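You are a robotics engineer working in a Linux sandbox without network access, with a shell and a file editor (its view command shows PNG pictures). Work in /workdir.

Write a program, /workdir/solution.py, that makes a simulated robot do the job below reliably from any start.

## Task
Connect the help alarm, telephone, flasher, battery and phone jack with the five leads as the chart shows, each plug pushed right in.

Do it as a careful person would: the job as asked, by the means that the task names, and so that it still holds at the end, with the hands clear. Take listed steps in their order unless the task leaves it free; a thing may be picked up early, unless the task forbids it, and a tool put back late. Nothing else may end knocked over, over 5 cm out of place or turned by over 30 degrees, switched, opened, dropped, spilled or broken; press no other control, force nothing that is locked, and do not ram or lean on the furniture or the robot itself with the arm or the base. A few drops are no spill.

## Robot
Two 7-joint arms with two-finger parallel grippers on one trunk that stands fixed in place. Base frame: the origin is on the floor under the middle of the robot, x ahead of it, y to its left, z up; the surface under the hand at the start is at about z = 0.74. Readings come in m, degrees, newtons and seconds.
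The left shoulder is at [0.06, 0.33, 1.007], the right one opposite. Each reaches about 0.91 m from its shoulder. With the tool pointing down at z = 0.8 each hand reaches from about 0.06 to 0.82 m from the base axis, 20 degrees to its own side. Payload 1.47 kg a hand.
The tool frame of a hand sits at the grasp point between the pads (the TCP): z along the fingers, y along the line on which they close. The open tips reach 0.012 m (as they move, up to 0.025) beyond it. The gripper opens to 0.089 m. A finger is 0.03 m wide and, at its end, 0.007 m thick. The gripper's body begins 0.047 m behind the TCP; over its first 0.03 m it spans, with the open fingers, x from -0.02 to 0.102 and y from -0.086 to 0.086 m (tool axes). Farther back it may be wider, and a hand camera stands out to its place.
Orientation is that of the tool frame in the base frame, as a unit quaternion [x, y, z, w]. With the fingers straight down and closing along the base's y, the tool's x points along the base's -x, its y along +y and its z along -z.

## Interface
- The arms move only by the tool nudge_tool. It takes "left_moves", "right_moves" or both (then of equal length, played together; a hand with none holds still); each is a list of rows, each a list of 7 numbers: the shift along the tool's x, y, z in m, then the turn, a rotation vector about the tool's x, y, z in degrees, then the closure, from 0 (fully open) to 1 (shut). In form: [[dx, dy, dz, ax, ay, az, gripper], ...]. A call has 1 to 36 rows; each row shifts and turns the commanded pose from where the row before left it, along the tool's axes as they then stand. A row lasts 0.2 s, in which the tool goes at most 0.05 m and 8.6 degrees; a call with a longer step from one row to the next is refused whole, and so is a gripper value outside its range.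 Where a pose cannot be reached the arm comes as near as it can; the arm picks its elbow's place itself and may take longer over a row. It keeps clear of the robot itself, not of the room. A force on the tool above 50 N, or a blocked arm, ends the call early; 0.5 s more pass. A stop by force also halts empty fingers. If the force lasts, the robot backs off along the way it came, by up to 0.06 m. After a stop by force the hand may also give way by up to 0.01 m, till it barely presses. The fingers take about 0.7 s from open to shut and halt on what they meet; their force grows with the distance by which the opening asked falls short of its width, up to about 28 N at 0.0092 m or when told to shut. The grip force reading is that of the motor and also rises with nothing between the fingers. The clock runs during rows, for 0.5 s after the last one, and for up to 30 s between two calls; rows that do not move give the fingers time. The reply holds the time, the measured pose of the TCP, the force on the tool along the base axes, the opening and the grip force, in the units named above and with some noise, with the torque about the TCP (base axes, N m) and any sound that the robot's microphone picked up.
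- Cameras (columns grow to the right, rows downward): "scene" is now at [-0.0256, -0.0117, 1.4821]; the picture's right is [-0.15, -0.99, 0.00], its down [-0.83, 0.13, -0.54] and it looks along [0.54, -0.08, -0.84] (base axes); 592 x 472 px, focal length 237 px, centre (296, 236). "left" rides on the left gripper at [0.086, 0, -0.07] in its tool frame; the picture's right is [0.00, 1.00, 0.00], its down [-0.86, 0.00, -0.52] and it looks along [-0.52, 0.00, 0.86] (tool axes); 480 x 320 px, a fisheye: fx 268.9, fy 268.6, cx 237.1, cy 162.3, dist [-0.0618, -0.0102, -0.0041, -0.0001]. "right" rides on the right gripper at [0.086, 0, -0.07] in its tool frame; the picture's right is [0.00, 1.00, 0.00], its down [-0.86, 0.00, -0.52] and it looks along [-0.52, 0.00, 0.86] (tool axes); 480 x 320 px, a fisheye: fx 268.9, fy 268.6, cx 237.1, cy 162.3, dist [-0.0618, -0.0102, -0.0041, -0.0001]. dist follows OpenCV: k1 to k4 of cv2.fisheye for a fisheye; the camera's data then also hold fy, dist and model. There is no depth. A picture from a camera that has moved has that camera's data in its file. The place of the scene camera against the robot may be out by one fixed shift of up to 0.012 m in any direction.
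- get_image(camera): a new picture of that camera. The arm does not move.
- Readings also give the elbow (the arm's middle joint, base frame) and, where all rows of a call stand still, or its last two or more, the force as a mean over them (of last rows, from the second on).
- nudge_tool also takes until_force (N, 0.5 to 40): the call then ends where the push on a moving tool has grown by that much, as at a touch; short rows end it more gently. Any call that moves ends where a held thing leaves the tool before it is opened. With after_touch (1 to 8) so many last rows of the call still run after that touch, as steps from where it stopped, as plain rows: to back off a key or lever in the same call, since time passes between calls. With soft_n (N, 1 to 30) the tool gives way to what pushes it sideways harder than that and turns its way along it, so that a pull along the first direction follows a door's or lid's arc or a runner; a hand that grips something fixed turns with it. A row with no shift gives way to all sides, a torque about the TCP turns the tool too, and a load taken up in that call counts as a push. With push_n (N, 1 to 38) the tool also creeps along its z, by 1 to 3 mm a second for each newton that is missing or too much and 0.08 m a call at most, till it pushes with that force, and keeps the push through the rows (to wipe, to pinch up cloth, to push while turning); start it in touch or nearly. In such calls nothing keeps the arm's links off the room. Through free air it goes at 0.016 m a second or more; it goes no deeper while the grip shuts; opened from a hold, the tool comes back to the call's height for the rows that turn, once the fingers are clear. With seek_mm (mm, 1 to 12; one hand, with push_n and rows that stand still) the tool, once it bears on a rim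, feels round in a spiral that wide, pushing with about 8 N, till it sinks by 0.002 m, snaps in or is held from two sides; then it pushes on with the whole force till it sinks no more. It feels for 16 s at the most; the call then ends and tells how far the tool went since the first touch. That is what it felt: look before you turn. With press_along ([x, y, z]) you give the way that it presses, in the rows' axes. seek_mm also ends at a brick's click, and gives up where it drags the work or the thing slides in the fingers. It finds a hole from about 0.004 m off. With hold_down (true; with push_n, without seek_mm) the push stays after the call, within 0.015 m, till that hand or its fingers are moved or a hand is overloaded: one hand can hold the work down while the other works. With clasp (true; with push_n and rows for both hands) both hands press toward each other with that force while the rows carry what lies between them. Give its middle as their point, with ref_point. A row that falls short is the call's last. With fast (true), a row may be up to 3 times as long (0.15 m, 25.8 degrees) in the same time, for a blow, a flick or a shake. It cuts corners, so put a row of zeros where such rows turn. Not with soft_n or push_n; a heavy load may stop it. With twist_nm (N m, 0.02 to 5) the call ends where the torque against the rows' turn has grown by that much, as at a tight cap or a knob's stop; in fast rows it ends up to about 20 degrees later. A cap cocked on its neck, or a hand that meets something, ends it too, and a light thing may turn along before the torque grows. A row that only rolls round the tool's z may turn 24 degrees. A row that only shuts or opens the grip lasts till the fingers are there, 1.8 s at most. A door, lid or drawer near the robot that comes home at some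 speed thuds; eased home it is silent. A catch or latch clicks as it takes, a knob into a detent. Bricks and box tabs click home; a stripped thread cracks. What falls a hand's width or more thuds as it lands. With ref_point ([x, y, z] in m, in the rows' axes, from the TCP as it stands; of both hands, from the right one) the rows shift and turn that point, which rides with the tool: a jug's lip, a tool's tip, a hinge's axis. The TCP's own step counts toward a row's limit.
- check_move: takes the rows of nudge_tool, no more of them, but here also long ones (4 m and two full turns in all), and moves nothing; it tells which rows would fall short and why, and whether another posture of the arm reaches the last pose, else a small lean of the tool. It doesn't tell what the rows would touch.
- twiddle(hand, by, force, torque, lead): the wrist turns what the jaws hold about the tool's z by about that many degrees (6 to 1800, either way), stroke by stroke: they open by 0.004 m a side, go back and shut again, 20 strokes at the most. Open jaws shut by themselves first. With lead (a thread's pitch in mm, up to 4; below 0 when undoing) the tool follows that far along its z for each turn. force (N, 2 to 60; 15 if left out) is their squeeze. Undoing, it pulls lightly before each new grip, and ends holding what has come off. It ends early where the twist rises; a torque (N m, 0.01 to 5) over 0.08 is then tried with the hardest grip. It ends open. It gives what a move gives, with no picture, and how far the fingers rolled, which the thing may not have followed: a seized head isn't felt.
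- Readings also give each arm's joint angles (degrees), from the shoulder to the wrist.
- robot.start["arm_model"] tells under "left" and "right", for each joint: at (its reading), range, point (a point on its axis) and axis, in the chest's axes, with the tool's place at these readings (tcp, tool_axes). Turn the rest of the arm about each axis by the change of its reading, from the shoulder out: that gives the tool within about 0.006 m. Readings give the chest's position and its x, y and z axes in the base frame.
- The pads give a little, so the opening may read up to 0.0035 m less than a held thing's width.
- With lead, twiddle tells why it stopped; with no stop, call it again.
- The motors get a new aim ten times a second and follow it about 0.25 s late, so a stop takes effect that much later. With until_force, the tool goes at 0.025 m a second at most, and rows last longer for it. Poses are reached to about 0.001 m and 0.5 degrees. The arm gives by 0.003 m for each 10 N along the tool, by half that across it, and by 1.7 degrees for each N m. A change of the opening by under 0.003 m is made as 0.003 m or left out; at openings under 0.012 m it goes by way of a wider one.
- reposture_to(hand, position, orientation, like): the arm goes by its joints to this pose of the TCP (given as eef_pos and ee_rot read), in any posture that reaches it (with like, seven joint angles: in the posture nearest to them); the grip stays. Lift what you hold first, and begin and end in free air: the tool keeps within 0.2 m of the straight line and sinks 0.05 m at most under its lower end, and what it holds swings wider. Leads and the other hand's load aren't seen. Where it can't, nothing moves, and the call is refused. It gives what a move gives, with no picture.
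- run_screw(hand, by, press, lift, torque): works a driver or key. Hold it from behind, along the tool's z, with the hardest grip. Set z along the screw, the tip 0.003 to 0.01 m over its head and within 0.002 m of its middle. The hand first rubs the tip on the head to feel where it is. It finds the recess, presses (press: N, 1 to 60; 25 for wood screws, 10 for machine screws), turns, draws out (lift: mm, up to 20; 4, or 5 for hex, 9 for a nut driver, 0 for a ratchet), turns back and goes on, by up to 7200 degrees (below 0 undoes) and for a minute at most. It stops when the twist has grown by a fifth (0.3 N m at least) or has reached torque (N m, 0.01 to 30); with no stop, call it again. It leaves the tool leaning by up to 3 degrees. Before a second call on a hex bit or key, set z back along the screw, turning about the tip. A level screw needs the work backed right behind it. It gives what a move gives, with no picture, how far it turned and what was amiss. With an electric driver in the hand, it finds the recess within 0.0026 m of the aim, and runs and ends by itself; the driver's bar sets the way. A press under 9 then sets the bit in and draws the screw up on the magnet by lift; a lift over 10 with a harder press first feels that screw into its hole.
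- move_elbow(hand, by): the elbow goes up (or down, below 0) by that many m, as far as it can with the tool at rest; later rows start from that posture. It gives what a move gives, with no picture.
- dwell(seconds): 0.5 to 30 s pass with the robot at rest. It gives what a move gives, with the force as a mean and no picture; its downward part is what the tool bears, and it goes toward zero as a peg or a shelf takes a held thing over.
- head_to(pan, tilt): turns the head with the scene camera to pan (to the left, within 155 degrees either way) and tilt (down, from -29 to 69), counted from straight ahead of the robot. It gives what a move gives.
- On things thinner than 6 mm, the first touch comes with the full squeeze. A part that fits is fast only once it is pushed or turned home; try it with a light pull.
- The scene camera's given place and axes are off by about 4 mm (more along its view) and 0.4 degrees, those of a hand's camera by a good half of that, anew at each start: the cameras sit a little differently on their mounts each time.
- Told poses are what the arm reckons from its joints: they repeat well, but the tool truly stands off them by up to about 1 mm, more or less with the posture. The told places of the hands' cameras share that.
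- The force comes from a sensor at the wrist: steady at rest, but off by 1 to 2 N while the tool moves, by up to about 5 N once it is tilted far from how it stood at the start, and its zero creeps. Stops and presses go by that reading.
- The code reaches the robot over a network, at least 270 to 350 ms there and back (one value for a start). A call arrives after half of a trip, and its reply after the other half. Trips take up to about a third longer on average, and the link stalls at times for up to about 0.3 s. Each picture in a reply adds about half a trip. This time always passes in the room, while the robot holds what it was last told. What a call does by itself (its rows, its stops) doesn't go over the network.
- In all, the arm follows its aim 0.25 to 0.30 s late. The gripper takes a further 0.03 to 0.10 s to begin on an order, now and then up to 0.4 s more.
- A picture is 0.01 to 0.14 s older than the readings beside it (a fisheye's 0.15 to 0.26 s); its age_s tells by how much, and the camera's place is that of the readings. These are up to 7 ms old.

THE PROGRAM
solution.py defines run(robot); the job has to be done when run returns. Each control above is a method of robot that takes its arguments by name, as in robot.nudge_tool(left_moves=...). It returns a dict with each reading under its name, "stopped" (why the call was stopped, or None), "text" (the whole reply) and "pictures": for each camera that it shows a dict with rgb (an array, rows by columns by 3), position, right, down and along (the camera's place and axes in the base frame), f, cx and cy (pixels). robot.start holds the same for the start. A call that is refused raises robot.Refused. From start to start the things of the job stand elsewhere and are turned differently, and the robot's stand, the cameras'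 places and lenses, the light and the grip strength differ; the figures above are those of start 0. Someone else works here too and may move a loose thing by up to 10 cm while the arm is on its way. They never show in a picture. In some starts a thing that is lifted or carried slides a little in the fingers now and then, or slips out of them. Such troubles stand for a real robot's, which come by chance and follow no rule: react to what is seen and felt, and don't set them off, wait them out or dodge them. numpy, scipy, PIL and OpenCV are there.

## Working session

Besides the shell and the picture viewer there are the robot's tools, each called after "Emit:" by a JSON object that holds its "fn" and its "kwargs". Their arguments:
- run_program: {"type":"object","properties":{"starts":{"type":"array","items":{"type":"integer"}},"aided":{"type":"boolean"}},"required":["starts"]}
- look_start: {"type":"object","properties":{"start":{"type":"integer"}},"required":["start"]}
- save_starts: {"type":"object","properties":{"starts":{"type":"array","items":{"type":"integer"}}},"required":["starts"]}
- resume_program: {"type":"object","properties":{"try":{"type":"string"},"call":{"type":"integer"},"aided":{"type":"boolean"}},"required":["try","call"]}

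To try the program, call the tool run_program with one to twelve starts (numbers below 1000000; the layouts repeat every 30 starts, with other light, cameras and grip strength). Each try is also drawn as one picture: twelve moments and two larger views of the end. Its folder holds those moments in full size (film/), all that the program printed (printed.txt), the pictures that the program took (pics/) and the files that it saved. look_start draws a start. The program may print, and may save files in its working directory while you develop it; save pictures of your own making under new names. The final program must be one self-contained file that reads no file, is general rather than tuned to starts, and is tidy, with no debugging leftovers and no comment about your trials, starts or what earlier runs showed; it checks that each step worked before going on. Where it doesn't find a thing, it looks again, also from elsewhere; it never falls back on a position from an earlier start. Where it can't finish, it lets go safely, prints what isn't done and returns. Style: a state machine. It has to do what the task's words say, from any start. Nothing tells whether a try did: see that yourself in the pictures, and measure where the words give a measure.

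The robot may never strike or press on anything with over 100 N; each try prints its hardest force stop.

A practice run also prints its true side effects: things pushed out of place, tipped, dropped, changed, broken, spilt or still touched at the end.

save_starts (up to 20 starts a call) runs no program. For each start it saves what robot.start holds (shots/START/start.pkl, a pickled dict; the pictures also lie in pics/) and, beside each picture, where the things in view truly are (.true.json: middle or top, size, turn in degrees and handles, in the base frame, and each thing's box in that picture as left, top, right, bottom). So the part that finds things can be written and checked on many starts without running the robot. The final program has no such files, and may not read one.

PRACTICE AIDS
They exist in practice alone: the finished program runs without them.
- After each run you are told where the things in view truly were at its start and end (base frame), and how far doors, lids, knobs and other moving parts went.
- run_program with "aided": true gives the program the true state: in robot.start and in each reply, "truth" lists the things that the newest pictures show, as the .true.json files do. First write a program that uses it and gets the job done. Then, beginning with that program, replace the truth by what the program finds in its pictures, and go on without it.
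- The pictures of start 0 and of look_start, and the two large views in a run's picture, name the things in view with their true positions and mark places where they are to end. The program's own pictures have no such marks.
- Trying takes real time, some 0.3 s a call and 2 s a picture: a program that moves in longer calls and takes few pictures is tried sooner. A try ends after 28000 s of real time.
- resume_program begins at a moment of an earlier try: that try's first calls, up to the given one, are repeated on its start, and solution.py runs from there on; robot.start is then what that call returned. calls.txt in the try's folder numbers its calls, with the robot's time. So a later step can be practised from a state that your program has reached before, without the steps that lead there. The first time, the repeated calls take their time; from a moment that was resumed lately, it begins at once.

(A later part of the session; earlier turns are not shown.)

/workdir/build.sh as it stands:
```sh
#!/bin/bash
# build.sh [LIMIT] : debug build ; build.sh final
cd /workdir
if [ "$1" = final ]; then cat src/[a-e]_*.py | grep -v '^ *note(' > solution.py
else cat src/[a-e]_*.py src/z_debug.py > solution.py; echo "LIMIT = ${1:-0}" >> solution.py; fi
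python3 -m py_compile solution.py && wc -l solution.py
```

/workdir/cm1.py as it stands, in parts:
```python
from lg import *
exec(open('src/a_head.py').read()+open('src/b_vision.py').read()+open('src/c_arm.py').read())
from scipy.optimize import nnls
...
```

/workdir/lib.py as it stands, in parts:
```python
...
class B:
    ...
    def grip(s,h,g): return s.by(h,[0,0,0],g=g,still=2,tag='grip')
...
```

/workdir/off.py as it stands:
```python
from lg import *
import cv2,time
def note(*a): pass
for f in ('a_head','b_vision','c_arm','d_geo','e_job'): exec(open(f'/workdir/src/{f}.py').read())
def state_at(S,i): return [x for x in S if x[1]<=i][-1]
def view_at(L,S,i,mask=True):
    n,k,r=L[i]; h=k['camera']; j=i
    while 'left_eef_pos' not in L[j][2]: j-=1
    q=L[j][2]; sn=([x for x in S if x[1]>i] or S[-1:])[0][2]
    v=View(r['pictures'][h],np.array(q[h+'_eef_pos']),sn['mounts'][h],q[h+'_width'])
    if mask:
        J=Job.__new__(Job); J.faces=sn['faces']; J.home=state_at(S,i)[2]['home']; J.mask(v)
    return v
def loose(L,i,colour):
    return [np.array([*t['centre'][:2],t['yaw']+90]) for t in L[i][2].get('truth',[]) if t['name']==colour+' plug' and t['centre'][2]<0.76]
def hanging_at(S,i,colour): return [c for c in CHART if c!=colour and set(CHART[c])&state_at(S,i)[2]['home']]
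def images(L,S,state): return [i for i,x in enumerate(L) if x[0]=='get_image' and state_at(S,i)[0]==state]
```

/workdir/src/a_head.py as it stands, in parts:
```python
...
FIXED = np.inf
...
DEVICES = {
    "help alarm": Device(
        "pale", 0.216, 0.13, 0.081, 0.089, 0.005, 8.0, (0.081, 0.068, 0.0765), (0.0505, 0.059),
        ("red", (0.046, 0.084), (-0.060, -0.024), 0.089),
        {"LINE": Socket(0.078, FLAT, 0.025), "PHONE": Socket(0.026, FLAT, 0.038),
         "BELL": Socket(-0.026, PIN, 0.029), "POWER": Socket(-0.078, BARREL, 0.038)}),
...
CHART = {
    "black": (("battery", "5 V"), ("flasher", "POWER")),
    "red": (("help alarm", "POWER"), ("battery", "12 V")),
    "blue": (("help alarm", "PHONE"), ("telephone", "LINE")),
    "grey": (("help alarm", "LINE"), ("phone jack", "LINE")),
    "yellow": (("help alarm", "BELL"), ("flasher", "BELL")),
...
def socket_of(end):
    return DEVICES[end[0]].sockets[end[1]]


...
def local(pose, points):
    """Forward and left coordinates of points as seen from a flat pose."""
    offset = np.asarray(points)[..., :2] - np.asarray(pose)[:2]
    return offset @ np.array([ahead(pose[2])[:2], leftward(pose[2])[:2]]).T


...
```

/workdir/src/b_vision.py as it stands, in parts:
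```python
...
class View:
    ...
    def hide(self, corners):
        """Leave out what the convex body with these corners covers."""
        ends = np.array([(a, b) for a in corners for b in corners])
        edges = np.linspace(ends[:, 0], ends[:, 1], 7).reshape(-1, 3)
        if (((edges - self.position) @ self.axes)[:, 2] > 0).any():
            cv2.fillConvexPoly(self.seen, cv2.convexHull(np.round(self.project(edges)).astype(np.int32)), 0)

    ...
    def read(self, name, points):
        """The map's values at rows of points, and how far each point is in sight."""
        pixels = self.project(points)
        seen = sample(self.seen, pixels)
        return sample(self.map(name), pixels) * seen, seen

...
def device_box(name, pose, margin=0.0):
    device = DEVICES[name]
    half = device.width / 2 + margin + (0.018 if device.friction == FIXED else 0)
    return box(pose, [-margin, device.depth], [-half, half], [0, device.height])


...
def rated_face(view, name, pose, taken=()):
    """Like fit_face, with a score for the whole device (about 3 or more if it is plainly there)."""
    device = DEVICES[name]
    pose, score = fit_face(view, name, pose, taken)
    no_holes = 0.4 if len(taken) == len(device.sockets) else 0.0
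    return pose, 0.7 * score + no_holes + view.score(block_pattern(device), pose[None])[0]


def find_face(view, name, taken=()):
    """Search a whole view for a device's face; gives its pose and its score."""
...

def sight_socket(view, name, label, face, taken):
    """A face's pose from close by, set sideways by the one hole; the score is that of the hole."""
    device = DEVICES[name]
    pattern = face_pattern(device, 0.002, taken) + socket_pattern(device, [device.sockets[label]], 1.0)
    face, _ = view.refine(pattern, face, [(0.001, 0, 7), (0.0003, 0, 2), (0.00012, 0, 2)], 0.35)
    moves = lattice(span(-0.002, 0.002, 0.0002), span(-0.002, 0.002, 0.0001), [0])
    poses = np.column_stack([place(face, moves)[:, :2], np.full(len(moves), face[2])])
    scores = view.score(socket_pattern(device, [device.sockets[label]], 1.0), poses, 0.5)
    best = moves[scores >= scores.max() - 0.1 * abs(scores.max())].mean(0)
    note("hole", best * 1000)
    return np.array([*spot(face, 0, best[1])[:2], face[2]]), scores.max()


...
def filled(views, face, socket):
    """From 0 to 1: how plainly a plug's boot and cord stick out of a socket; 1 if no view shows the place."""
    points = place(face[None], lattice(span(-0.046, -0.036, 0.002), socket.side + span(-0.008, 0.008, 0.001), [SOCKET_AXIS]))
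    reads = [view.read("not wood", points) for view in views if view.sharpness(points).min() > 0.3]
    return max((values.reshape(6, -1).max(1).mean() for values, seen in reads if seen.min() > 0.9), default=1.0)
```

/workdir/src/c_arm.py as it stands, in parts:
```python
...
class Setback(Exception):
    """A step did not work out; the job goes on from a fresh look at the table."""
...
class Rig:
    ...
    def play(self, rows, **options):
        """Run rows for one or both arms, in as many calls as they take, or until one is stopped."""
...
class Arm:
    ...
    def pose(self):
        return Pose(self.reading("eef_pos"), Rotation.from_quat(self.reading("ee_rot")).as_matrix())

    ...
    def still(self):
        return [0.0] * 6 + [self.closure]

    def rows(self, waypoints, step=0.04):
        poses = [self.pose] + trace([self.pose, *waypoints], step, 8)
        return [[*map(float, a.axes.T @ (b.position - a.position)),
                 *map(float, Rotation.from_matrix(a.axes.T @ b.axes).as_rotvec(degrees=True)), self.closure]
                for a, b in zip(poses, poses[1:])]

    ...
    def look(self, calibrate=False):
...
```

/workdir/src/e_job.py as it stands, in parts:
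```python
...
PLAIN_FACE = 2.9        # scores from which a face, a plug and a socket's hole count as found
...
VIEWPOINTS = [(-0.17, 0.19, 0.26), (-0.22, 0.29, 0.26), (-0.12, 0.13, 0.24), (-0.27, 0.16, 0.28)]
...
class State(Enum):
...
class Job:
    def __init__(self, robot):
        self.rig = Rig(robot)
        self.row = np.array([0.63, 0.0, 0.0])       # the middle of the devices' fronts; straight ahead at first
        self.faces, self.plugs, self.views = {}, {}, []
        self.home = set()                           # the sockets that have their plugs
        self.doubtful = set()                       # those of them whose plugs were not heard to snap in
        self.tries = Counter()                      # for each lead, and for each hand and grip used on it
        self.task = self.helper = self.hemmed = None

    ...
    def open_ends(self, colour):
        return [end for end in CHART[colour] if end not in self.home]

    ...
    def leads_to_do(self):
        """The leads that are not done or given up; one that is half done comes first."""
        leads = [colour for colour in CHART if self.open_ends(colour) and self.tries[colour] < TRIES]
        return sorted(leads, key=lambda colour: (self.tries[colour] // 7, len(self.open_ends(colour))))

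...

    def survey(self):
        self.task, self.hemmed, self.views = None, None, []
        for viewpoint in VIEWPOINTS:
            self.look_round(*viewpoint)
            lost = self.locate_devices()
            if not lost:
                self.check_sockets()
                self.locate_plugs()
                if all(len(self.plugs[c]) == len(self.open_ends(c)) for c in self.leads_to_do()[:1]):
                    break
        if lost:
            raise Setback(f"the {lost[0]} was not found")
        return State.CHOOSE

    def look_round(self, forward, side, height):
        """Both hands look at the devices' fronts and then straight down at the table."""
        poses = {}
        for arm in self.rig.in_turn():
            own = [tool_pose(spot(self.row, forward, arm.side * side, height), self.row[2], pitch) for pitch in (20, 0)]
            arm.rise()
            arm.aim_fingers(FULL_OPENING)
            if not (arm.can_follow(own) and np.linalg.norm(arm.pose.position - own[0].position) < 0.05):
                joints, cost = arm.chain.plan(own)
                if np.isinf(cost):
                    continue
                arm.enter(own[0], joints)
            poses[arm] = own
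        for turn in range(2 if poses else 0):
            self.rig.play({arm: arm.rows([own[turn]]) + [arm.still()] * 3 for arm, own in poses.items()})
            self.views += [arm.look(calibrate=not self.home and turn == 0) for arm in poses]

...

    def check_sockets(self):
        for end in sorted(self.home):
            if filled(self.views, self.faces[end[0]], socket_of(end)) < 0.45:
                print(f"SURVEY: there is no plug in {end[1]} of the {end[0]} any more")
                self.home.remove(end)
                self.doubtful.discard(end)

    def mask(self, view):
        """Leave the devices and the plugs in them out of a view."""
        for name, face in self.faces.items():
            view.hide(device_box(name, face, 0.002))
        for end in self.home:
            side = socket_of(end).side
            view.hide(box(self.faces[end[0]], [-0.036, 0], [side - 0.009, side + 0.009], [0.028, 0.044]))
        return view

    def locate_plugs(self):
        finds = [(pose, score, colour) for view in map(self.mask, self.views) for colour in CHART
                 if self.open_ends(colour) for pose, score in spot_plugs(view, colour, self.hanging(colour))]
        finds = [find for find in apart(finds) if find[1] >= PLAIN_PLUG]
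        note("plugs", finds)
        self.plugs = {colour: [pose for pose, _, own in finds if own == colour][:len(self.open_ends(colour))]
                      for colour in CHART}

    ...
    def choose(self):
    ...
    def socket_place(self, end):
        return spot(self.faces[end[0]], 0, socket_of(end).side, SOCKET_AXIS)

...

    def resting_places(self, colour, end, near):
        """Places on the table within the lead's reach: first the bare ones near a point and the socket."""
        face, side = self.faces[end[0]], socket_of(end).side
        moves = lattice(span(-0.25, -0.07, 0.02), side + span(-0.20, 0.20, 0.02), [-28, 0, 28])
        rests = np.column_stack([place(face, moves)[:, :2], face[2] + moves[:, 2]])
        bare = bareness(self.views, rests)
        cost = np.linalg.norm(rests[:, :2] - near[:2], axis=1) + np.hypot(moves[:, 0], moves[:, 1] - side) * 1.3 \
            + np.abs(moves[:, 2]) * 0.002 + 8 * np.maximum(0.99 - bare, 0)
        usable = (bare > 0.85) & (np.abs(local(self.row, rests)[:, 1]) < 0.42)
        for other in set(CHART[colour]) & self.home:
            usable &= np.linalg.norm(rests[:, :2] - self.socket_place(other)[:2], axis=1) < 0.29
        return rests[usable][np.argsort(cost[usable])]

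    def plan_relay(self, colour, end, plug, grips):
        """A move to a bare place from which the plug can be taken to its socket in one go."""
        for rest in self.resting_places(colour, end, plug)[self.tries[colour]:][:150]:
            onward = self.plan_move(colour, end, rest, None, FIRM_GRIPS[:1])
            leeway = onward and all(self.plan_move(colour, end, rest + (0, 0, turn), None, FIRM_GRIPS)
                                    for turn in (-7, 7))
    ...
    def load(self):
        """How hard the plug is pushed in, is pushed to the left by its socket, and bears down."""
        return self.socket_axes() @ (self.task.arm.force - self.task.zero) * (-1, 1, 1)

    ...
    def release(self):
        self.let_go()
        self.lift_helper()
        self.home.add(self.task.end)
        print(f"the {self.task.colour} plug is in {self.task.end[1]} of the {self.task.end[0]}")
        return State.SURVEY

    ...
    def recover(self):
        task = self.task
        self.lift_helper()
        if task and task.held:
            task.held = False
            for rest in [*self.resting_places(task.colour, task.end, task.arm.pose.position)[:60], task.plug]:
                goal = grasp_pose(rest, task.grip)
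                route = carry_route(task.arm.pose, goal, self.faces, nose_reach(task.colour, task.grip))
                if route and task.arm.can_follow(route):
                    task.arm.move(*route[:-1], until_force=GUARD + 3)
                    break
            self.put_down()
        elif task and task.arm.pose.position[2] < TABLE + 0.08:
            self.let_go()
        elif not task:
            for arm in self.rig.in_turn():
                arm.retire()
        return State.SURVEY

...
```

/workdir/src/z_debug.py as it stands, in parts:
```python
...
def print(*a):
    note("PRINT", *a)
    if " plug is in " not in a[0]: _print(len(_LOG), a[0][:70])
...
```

```bash
cd /workdir && python3 - <<'E'
p='src/e_job.py'; s=open(p).read()
a=s.index('    def survey(self):'); b=s.index('    def look_round(')
s=s[:a]+'''    def survey(self):
        self.task, self.hemmed, self.views, lost = None, None, [], list(DEVICES)
        for viewpoint in VIEWPOINTS:
            fronts, overhead = self.look_round(*viewpoint)
            self.views += fronts + overhead
            for name in DEVICES:
                if name in lost and self.locate_device(name, fronts):
                    lost.remove(name)
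                for view in fronts if name not in lost else []:
                    view.hide(device_box(name, self.faces[name]))
            if not lost:
                self.row = row_of(self.faces)
                self.check_sockets()
                self.locate_plugs()
                if all(len(self.plugs[c]) == len(self.open_ends(c)) for c in self.leads_to_do()[:1]):
                    break
        if lost:
            raise Setback(f"the {lost[0]} was not found")
        return State.CHOOSE

'''+s[b:]
a=s.index('        for turn in range(2 if poses else 0):'); b=s.index('    def check_sockets(')
s=s[:a]+'''        views = [], []
        for turn in range(2 if poses else 0):
            self.rig.play({arm: arm.rows([own[turn]]) + [arm.still()] * 3 for arm, own in poses.items()})
            views[turn].extend(arm.look(calibrate=not self.home and turn == 0) for arm in poses)
        return views

    def locate_device(self, name, views):
        """Fit a device where it last stood, or else search for it; says whether its place is known."""
        def best(finds):
            return max(finds, key=lambda find: find[1], default=(None, 0))

        taken, known = self.taken(name), name in self.faces
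        face, score = best(rated_face(view, name, self.faces[name], taken) for view in views if known)
        note("face", name, face, score)
        if score < PLAIN_FACE and known and DEVICES[name].friction == FIXED:
            return True
        if score < PLAIN_FACE:
            found = best(find_face(view, name, taken) for view in views)
            note("face", name, *found)
            if found[1] >= PLAIN_FACE:
                face, score = found
            elif score < 0.85 * PLAIN_FACE:
                return False
        self.faces[name] = face
        return True

'''+s[b:]
s=s.replace('''        usable = (bare > 0.85) & (np.abs(local(self.row, rests)[:, 1]) < 0.42)
        for other in set(CHART[colour]) & self.home:
            usable &= np.linalg.norm(rests[:, :2] - self.socket_place(other)[:2], axis=1) < 0.29
        return rests[usable][np.argsort(cost[usable])]
''','''        usable = (bare > 0.85) & (np.abs(local(self.row, rests)[:, 1]) < 0.42)
        (other,) = set(CHART[colour]) - {end}
        way = np.sign(local(self.faces[other[0]], self.socket_place(end))[1] - socket_of(other).side)
        mates = [self.socket_place(other)] if other in self.home else [p for p in self.plugs[colour] if p is not plug]
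        for mate in mates:
            across = way * (local(self.row, rests)[:, 1] - local(self.row, mate)[1])
            cost += 0.3 * (across < 0.03)
            usable &= np.linalg.norm(rests[:, :2] - mate[:2], axis=1) < 0.29
        return rests[usable][np.argsort(cost[usable])]
''')
s=s.replace('''    def resting_places(self, colour, end, near):
        """Places on the table within the lead's reach: first the bare ones near a point and the socket."""''','''    def resting_places(self, colour, end, plug):
        """Places within a lead's reach: first bare ones near the plug and its socket, not across its mate."""''')
s=s.replace("np.linalg.norm(rests[:, :2] - near[:2], axis=1)","np.linalg.norm(rests[:, :2] - plug[:2], axis=1)")
s=s.replace("self.resting_places(task.colour, task.end, task.arm.pose.position)[:60]","self.resting_places(task.colour, task.end, task.plug)[:60]")
s=s.replace("[p for p in self.plugs[colour] if p is not plug]","\\\n            [mate for mate in self.plugs[colour] if np.linalg.norm(mate[:2] - plug[:2]) > 0.02]")
s=s.replace("if other in self.home else \\\n","if other in self.home else \\\n")
open(p,'w').write(s)
p='src/b_vision.py'; s=open(p).read()
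s=s.replace('''def sight_socket(''','''def row_of(faces):
    """The middle of the row of devices, whose ends are fixed to the table."""
    left, right = faces["phone jack"], faces["flasher"]
    return np.array([*(left + right)[:2] / 2, np.degrees(np.arctan2(right[0] - left[0], left[1] - right[1]))])


def sight_socket(''')
open(p,'w').write(s)
E
grep -n -A3 "mates = " src/e_job.py; ./build.sh 0
cat > ev6.py <<'E'
# offline: replay survey + choose on logged pictures
from off import *
class FakeRobot:
    Refused=Exception
    def __init__(s,st): s.start=st
def job_at(L,S,i):
    """Job with the state after the survey whose CHOOSE is at call i"""
    k=[j for j,x in enumerate(S) if x[0]=='choose' and x[1]==i][0]; sv=S[k-1]
    J=Job(FakeRobot(L[0][2])); J.faces={n:f.copy() for n,f in sv[2]['faces'].items()}; J.home=set(sv[2]['home']); J.row=sv[2]['row']
    I=[j for j in range(sv[1],i) if L[j][0]=='get_image']; V=[view_at(L,S,j,False) for j in I]
    def look_round(*a):
        f,o=V[:2],V[2:4]; del V[:4]; return f,o
    J.look_round=look_round; return J,I
if __name__=='__main__':
  for run,s in [a.split(':') for a in sys.argv[1:]]:
    L,S=load(run,s)
    for k,(n,i,sn) in enumerate(S):
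        if n=='choose' and S[k-1][0]=='survey':
            J,I=job_at(L,S,i); t0=time.time(); J.survey(); t1=time.time(); J.choose(); t=J.task
            miss=[c for c in CHART if len(J.plugs[c])!=len(J.open_ends(c))]
            print(s,i,'miss',miss,'%.1fs %.1fs'%(t1-t0,time.time()-t1),t and (t.colour,t.end,t.arm.name,t.rest,t.grip.pitch))
E
python3 ev6.py 11:0 11:34
```

```text
257:        mates = [self.socket_place(other)] if other in self.home else \
258-            [mate for mate in self.plugs[colour] if np.linalg.norm(mate[:2] - plug[:2]) > 0.02]
259-        for mate in mates:
260-            across = way * (local(self.row, rests)[:, 1] - local(self.row, mate)[1])
1570 solution.py
0 9 miss [] 4.1s 0.1s ('black', ('battery', '5 V'), 'right', None, 7)
0 42 miss [] 3.7s 0.0s ('red', ('help alarm', 'POWER'), 'right', None, 7)
0 83 miss [] 3.3s 0.1s ('black', ('battery', '5 V'), 'right', None, 7)
0 115 miss [] 3.3s 0.1s ('black', ('flasher', 'POWER'), 'right', None, 7)
0 136 miss [] 3.2s 0.1s ('black', ('flasher', 'POWER'), 'right', None, 7)
0 162 miss [] 3.4s 0.1s ('black', ('flasher', 'POWER'), 'right', None, 7)
0 196 miss [] 2.5s 0.1s ('blue', ('telephone', 'LINE'), 'left', None, 7)
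0 227 miss [] 2.8s 0.1s ('blue', ('help alarm', 'PHONE'), 'left', None, 7)
0 263 miss [] 1.7s 0.1s ('grey', ('help alarm', 'LINE'), 'left', None, 7)
0 299 miss [] 2.2s 0.1s ('grey', ('help alarm', 'LINE'), 'left', None, 7)
0 319 miss ['grey'] 10.0s 0.1s ('grey', ('help alarm', 'LINE'), 'left', None, 7)
34 9 miss [] 3.4s 0.0s ('black', ('battery', '5 V'), 'right', None, 7)
34 41 miss [] 3.0s 0.0s ('red', ('help alarm', 'POWER'), 'right', None, 7)
34 81 miss [] 2.8s 0.0s ('red', ('help alarm', 'POWER'), 'right', None, 7)
CHOOSE: no way is seen for the red lead
34 141 miss ['red'] 25.6s 0.0s ('black', ('battery', '5 V'), 'right', None, 7)
CHOOSE: no way is seen for the red lead
34 168 miss ['red', 'blue'] 10.7s 0.1s ('black', ('flasher', 'POWER'), 'right', None, 7)
CHOOSE: no way is seen for the red lead
34 207 miss ['red'] 10.2s 0.1s ('black', ('flasher', 'POWER'), 'right', None, 7)
34 240 miss ['red'] 2.9s 0.7s ('black', ('battery', '5 V'), 'left', array([ 0.5579, -0.2309, -4.78  ]), 13)
```

```bash
cd /workdir && python3 - <<'E'
p='src/e_job.py'; s=open(p).read()
a=s.index('    def check_sockets('); b=s.index('    def mask(')
s=s[:a]+s[b:]
s=s.replace("                self.check_sockets()\n","                self.home = {end for end in self.pushed if filled(self.views, self.faces[end[0]], socket_of(end)) > 0.45}\n                note(\"gone\" if self.home != self.pushed else \"face\", self.pushed - self.home)\n")
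s=s.replace('''        self.home = set()                           # the sockets that have their plugs
        self.doubtful = set()                       # those of them whose plugs were not heard to snap in
''','''        self.pushed = set()                         # the sockets into which a plug has been pushed
        self.home = set()                           # those in which it is still seen
        self.doubtful = set()                       # those in which it was not heard to snap in
''')
s=s.replace("        self.home.add(self.task.end)\n","        self.pushed.add(self.task.end)\n        self.home.add(self.task.end)\n")
open(p,'w').write(s)
E
./build.sh 0; nproc; free -g | head -2
```

```text
1566 solution.py
2
               total        used        free      shared  buff/cache   available
Mem:               3           0           3           0           0           3
```

Emit:
{"fn": "run_program", "kwargs": {"starts": [62,63,65], "aided": true}}

```text
start 62: the program ran to its end; ended at 1499 s after 758 calls; force stops 0; side effects: none; picture: runs/012_start62/film.png
truly, at the start (base frame, m): grey lead middle [0.311, 0.195, 0.744]; grey plug middle [0.402, 0.286, 0.746], turned -65.0 degrees; grey plug middle [0.446, 0.197, 0.746], turned -68.0 degrees; blue lead middle [0.255, 0.454, 0.743]; blue plug middle [0.387, 0.459, 0.746], turned -110.0 degrees; blue plug middle [0.352, 0.365, 0.746], turned -110.0 degrees; yellow lead middle [0.266, -0.247, 0.742]; yellow plug middle [0.362, -0.155, 0.746], turned -68.0 degrees; yellow plug middle [0.399, -0.247, 0.746], turned -68.0 degrees; red lead middle [0.298, 0.124, 0.743]; red plug middle [0.43, 0.128, 0.747], turned -108.0 degrees; red plug middle [0.393, 0.035, 0.746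], turned -111.0 degrees; black lead middle [0.301, -0.06, 0.743]; black plug middle [0.422, -0.01, 0.746], turned -90.0 degrees; black plug middle [0.422, -0.11, 0.746], turned -90.0 degrees; big button telephone middle [0.553, 0.357, 0.795], turned -83.0 degrees
truly, at the end (base frame, m): grey lead middle [0.374, 0.107, 0.749]; grey plug middle [0.427, 0.229, 0.746], turned -38.0 degrees; grey plug middle [0.464, 0.172, 0.777], turned -62.0 degrees; blue lead middle [0.371, 0.213, 0.755]; blue plug middle [0.467, 0.345, 0.776], turned -81.0 degrees; blue plug middle [0.491, 0.13, 0.776], turned -66.0 degrees; yellow lead middle [0.416, -0.073, 0.759]; yellow plug middle [0.513, 0.082, 0.776], turned -66.0 degrees; yellow plug middle [0.527, -0.193, 0.776], turned -86.0 degrees; red lead middle [0.412, -0.004, 0.755]; red plug middle [0.533, 0.034, 0.776], turned -67.0 degrees; red plug middle [0.524, -0.034, 0.776], turned -82.0 degrees; black lead middle [0.414, -0.179, 0.756]; black plug middle [0.532, -0.089, 0.776], turned -81.0 degrees; black plug middle [0.529, -0.249, 0.776], turned -86.0 degrees; big button telephone middle [0.553, 0.357, 0.795], turned -83.0 degrees
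246 PICK: something lies beside the grey plug
330 BACK_OFF: the grey plug did not find its socket
372 CARRY: the right hand did not get where it was sent (stopped in row 9 
415 CARRY: the right hand did not get where it was sent (stopped in row 2 
433 HOVER: the grey plug is no longer where it was seen
447 HOVER: the grey plug is no longer where it was seen
458 HOVER: reposture_to was refused: it found no way there; nothing moved
475 HOVER: reposture_to was refused: it found no way there; nothing moved
493 HOVER: reposture_to was refused: it found no way there; nothing moved
516 HOVER: reposture_to was refused: it found no way there; nothing moved
666 HOVER: the grey plug is no longer where it was seen
680 HOVER: the grey plug is no longer where it was seen
694 HOVER: the grey plug is no longer where it was seen
708 HOVER: the grey plug is no longer where it was seen
722 HOVER: the grey plug is no longer where it was seen
736 HOVER: the grey plug is no longer where it was seen
750 HOVER: the grey plug is no longer where it was seen
759 not done: the grey lead is not in LINE of the help alarm
759 not done: the grey lead is not in LINE of the phone jack
home 8 calls 759 real 2795

start 63: the program ran to its end; ended at 1434 s after 681 calls; force stops 0; side effects: none; picture: runs/012_start63/film.png
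truly, at the start (base frame, m): grey lead middle [0.486, 0.185, 0.743]; grey plug middle [0.615, 0.213, 0.746], turned -100.0 degrees; grey plug middle [0.598, 0.114, 0.746], turned -100.0 degrees; blue lead middle [0.54, 0.335, 0.743]; blue plug middle [0.671, 0.358, 0.746], turned -102.0 degrees; blue plug middle [0.65, 0.261, 0.746], turned -102.0 degrees; yellow lead middle [0.309, -0.196, 0.74]; yellow plug middle [0.441, -0.204, 0.746], turned -115.0 degrees; yellow plug middle [0.399, -0.293, 0.746], turned -115.0 degrees; red lead middle [0.492, 0.043, 0.743]; red plug middle [0.62, 0.068, 0.746], turned -102.0 degrees; red plug middle [0.6, -0.03, 0.746], turned -101.0 degrees; black lead middle [0.391, -0.037, 0.743]; black plug middle [0.522, -0.043, 0.746], turned -109.0 degrees; black plug middle [0.479, -0.132, 0.746], turned -116.0 degrees
truly, at the end (base frame, m): grey lead middle [0.615, 0.264, 0.759]; grey plug middle [0.74, 0.38, 0.776], turned -104.0 degrees; grey plug middle [0.691, 0.104, 0.776], turned -106.0 degrees; blue lead middle [0.575, 0.287, 0.749]; blue plug middle [0.714, 0.237, 0.776], turned -106.0 degrees; blue plug middle [0.65, 0.259, 0.746], turned -88.0 degrees; yellow lead middle [0.533, -0.122, 0.761]; yellow plug middle [0.665, 0.003, 0.776], turned -105.0 degrees; yellow plug middle [0.586, -0.295, 0.776], turned -103.0 degrees; red lead middle [0.515, -0.008, 0.748]; red plug middle [0.649, -0.047, 0.775], turned -106.0 degrees; red plug middle [0.6, -0.033, 0.747], turned -85.0 degrees; black lead middle [0.488, -0.22, 0.754]; black plug middle [0.615, -0.16, 0.775], turned -112.0 degrees; black plug middle [0.572, -0.349, 0.776], turned -103.0 degrees; big button telephone middle [0.797, 0.213, 0.795], turned -106.0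 degrees
147 HOVER: the red plug is no longer where it was seen
159 HOVER: the red plug is no longer where it was seen
171 HOVER: the red plug is no longer where it was seen
188 HOVER: the red plug is no longer where it was seen
205 HOVER: the red plug is no longer where it was seen
224 PICK: the right hand did not get where it was sent (stopped in row 2 (
244 HOVER: the red plug is no longer where it was seen
300 CHOOSE: no way is seen for the blue lead
333 CHOOSE: no way is seen for the blue lead
594 HOVER: the red plug is no longer where it was seen
607 HOVER: the red plug is no longer where it was seen
619 HOVER: the red plug is no longer where it was seen
631 HOVER: the red plug is no longer where it was seen
643 HOVER: the red plug is no longer where it was seen
655 HOVER: the red plug is no longer where it was seen
667 HOVER: the red plug is no longer where it was seen
675 CHOOSE: no way is seen for the blue lead
682 CHOOSE: no way is seen for the blue lead
682 not done: the red lead is not in 12 V of the battery
682 not done: the blue lead is not in PHONE of the help alarm
home 8 calls 682 real 2572

start 65: the program ran to its end; ended at 1571 s after 760 calls; force stops 0; side effects: none; picture: runs/012_start65/film.png
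truly, at the start (base frame, m): grey lead middle [0.417, 0.115, 0.743]; grey plug middle [0.526, 0.19, 0.746], turned -78.0 degrees; grey plug middle [0.547, 0.092, 0.746], turned -78.0 degrees; blue lead middle [0.37, 0.34, 0.743]; blue plug middle [0.495, 0.385, 0.746], turned -92.0 degrees; blue plug middle [0.491, 0.285, 0.746], turned -92.0 degrees; yellow lead middle [0.41, -0.338, 0.742]; yellow plug middle [0.516, -0.257, 0.746], turned -75.0 degrees; yellow plug middle [0.542, -0.353, 0.746], turned -75.0 degrees; red lead middle [0.438, -0.022, 0.743]; red plug middle [0.551, 0.044, 0.746], turned -82.0 degrees; red plug middle [0.565, -0.055, 0.746], turned -82.0 degrees; black lead middle [0.451, -0.146, 0.743]; black plug middle [0.575, -0.105, 0.746], turned -94.0 degrees; black plug middle [0.568, -0.204, 0.746], turned -94.0 degrees; backup power pack middle [0.727, -0.158, 0.784], turned -81.0 degrees
truly, at the end (base frame, m): grey lead middle [0.441, 0.079, 0.749]; grey plug middle [0.521, 0.133, 0.746], turned -81.0 degrees; grey plug middle [0.584, 0.108, 0.775], turned -76.0 degrees; blue lead middle [0.49, 0.146, 0.758]; blue plug middle [0.609, 0.25, 0.776], turned -88.0 degrees; blue plug middle [0.601, 0.058, 0.776], turned -76.0 degrees; yellow lead middle [0.542, -0.17, 0.759]; yellow plug middle [0.616, 0.008, 0.776], turned -73.0 degrees; yellow plug middle [0.656, -0.301, 0.776], turned -86.0 degrees; red lead middle [0.512, -0.111, 0.754]; red plug middle [0.628, -0.043, 0.775], turned -74.0 degrees; red plug middle [0.63, -0.144, 0.776], turned -81.0 degrees; black lead middle [0.549, -0.238, 0.758]; black plug middle [0.639, -0.2, 0.776], turned -81.0 degrees; black plug middle [0.658, -0.356, 0.776], turned -86.0 degrees; backup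 power pack middle [0.727, -0.158, 0.784], turned -81.0 degrees
310 BACK_OFF: the grey plug did not find its socket
332 CARRY: the left hand did not get where it was sent (None)
373 BACK_OFF: the grey plug did not find its socket
422 BACK_OFF: the grey plug did not find its socket
440 HOVER: the grey plug is no longer where it was seen
454 HOVER: the grey plug is no longer where it was seen
468 HOVER: the grey plug is no longer where it was seen
667 CARRY: the left hand did not get where it was sent (stopped in row 7 (
686 HOVER: the grey plug is no longer where it was seen
699 HOVER: the grey plug is no longer where it was seen
712 HOVER: the grey plug is no longer where it was seen
726 HOVER: the grey plug is no longer where it was seen
739 HOVER: the grey plug is no longer where it was seen
752 HOVER: the grey plug is no longer where it was seen
761 not done: the grey lead is not in LINE of the help alarm
761 not done: the grey lead is not in LINE of the phone jack
home 8 calls 761 real 3123
```

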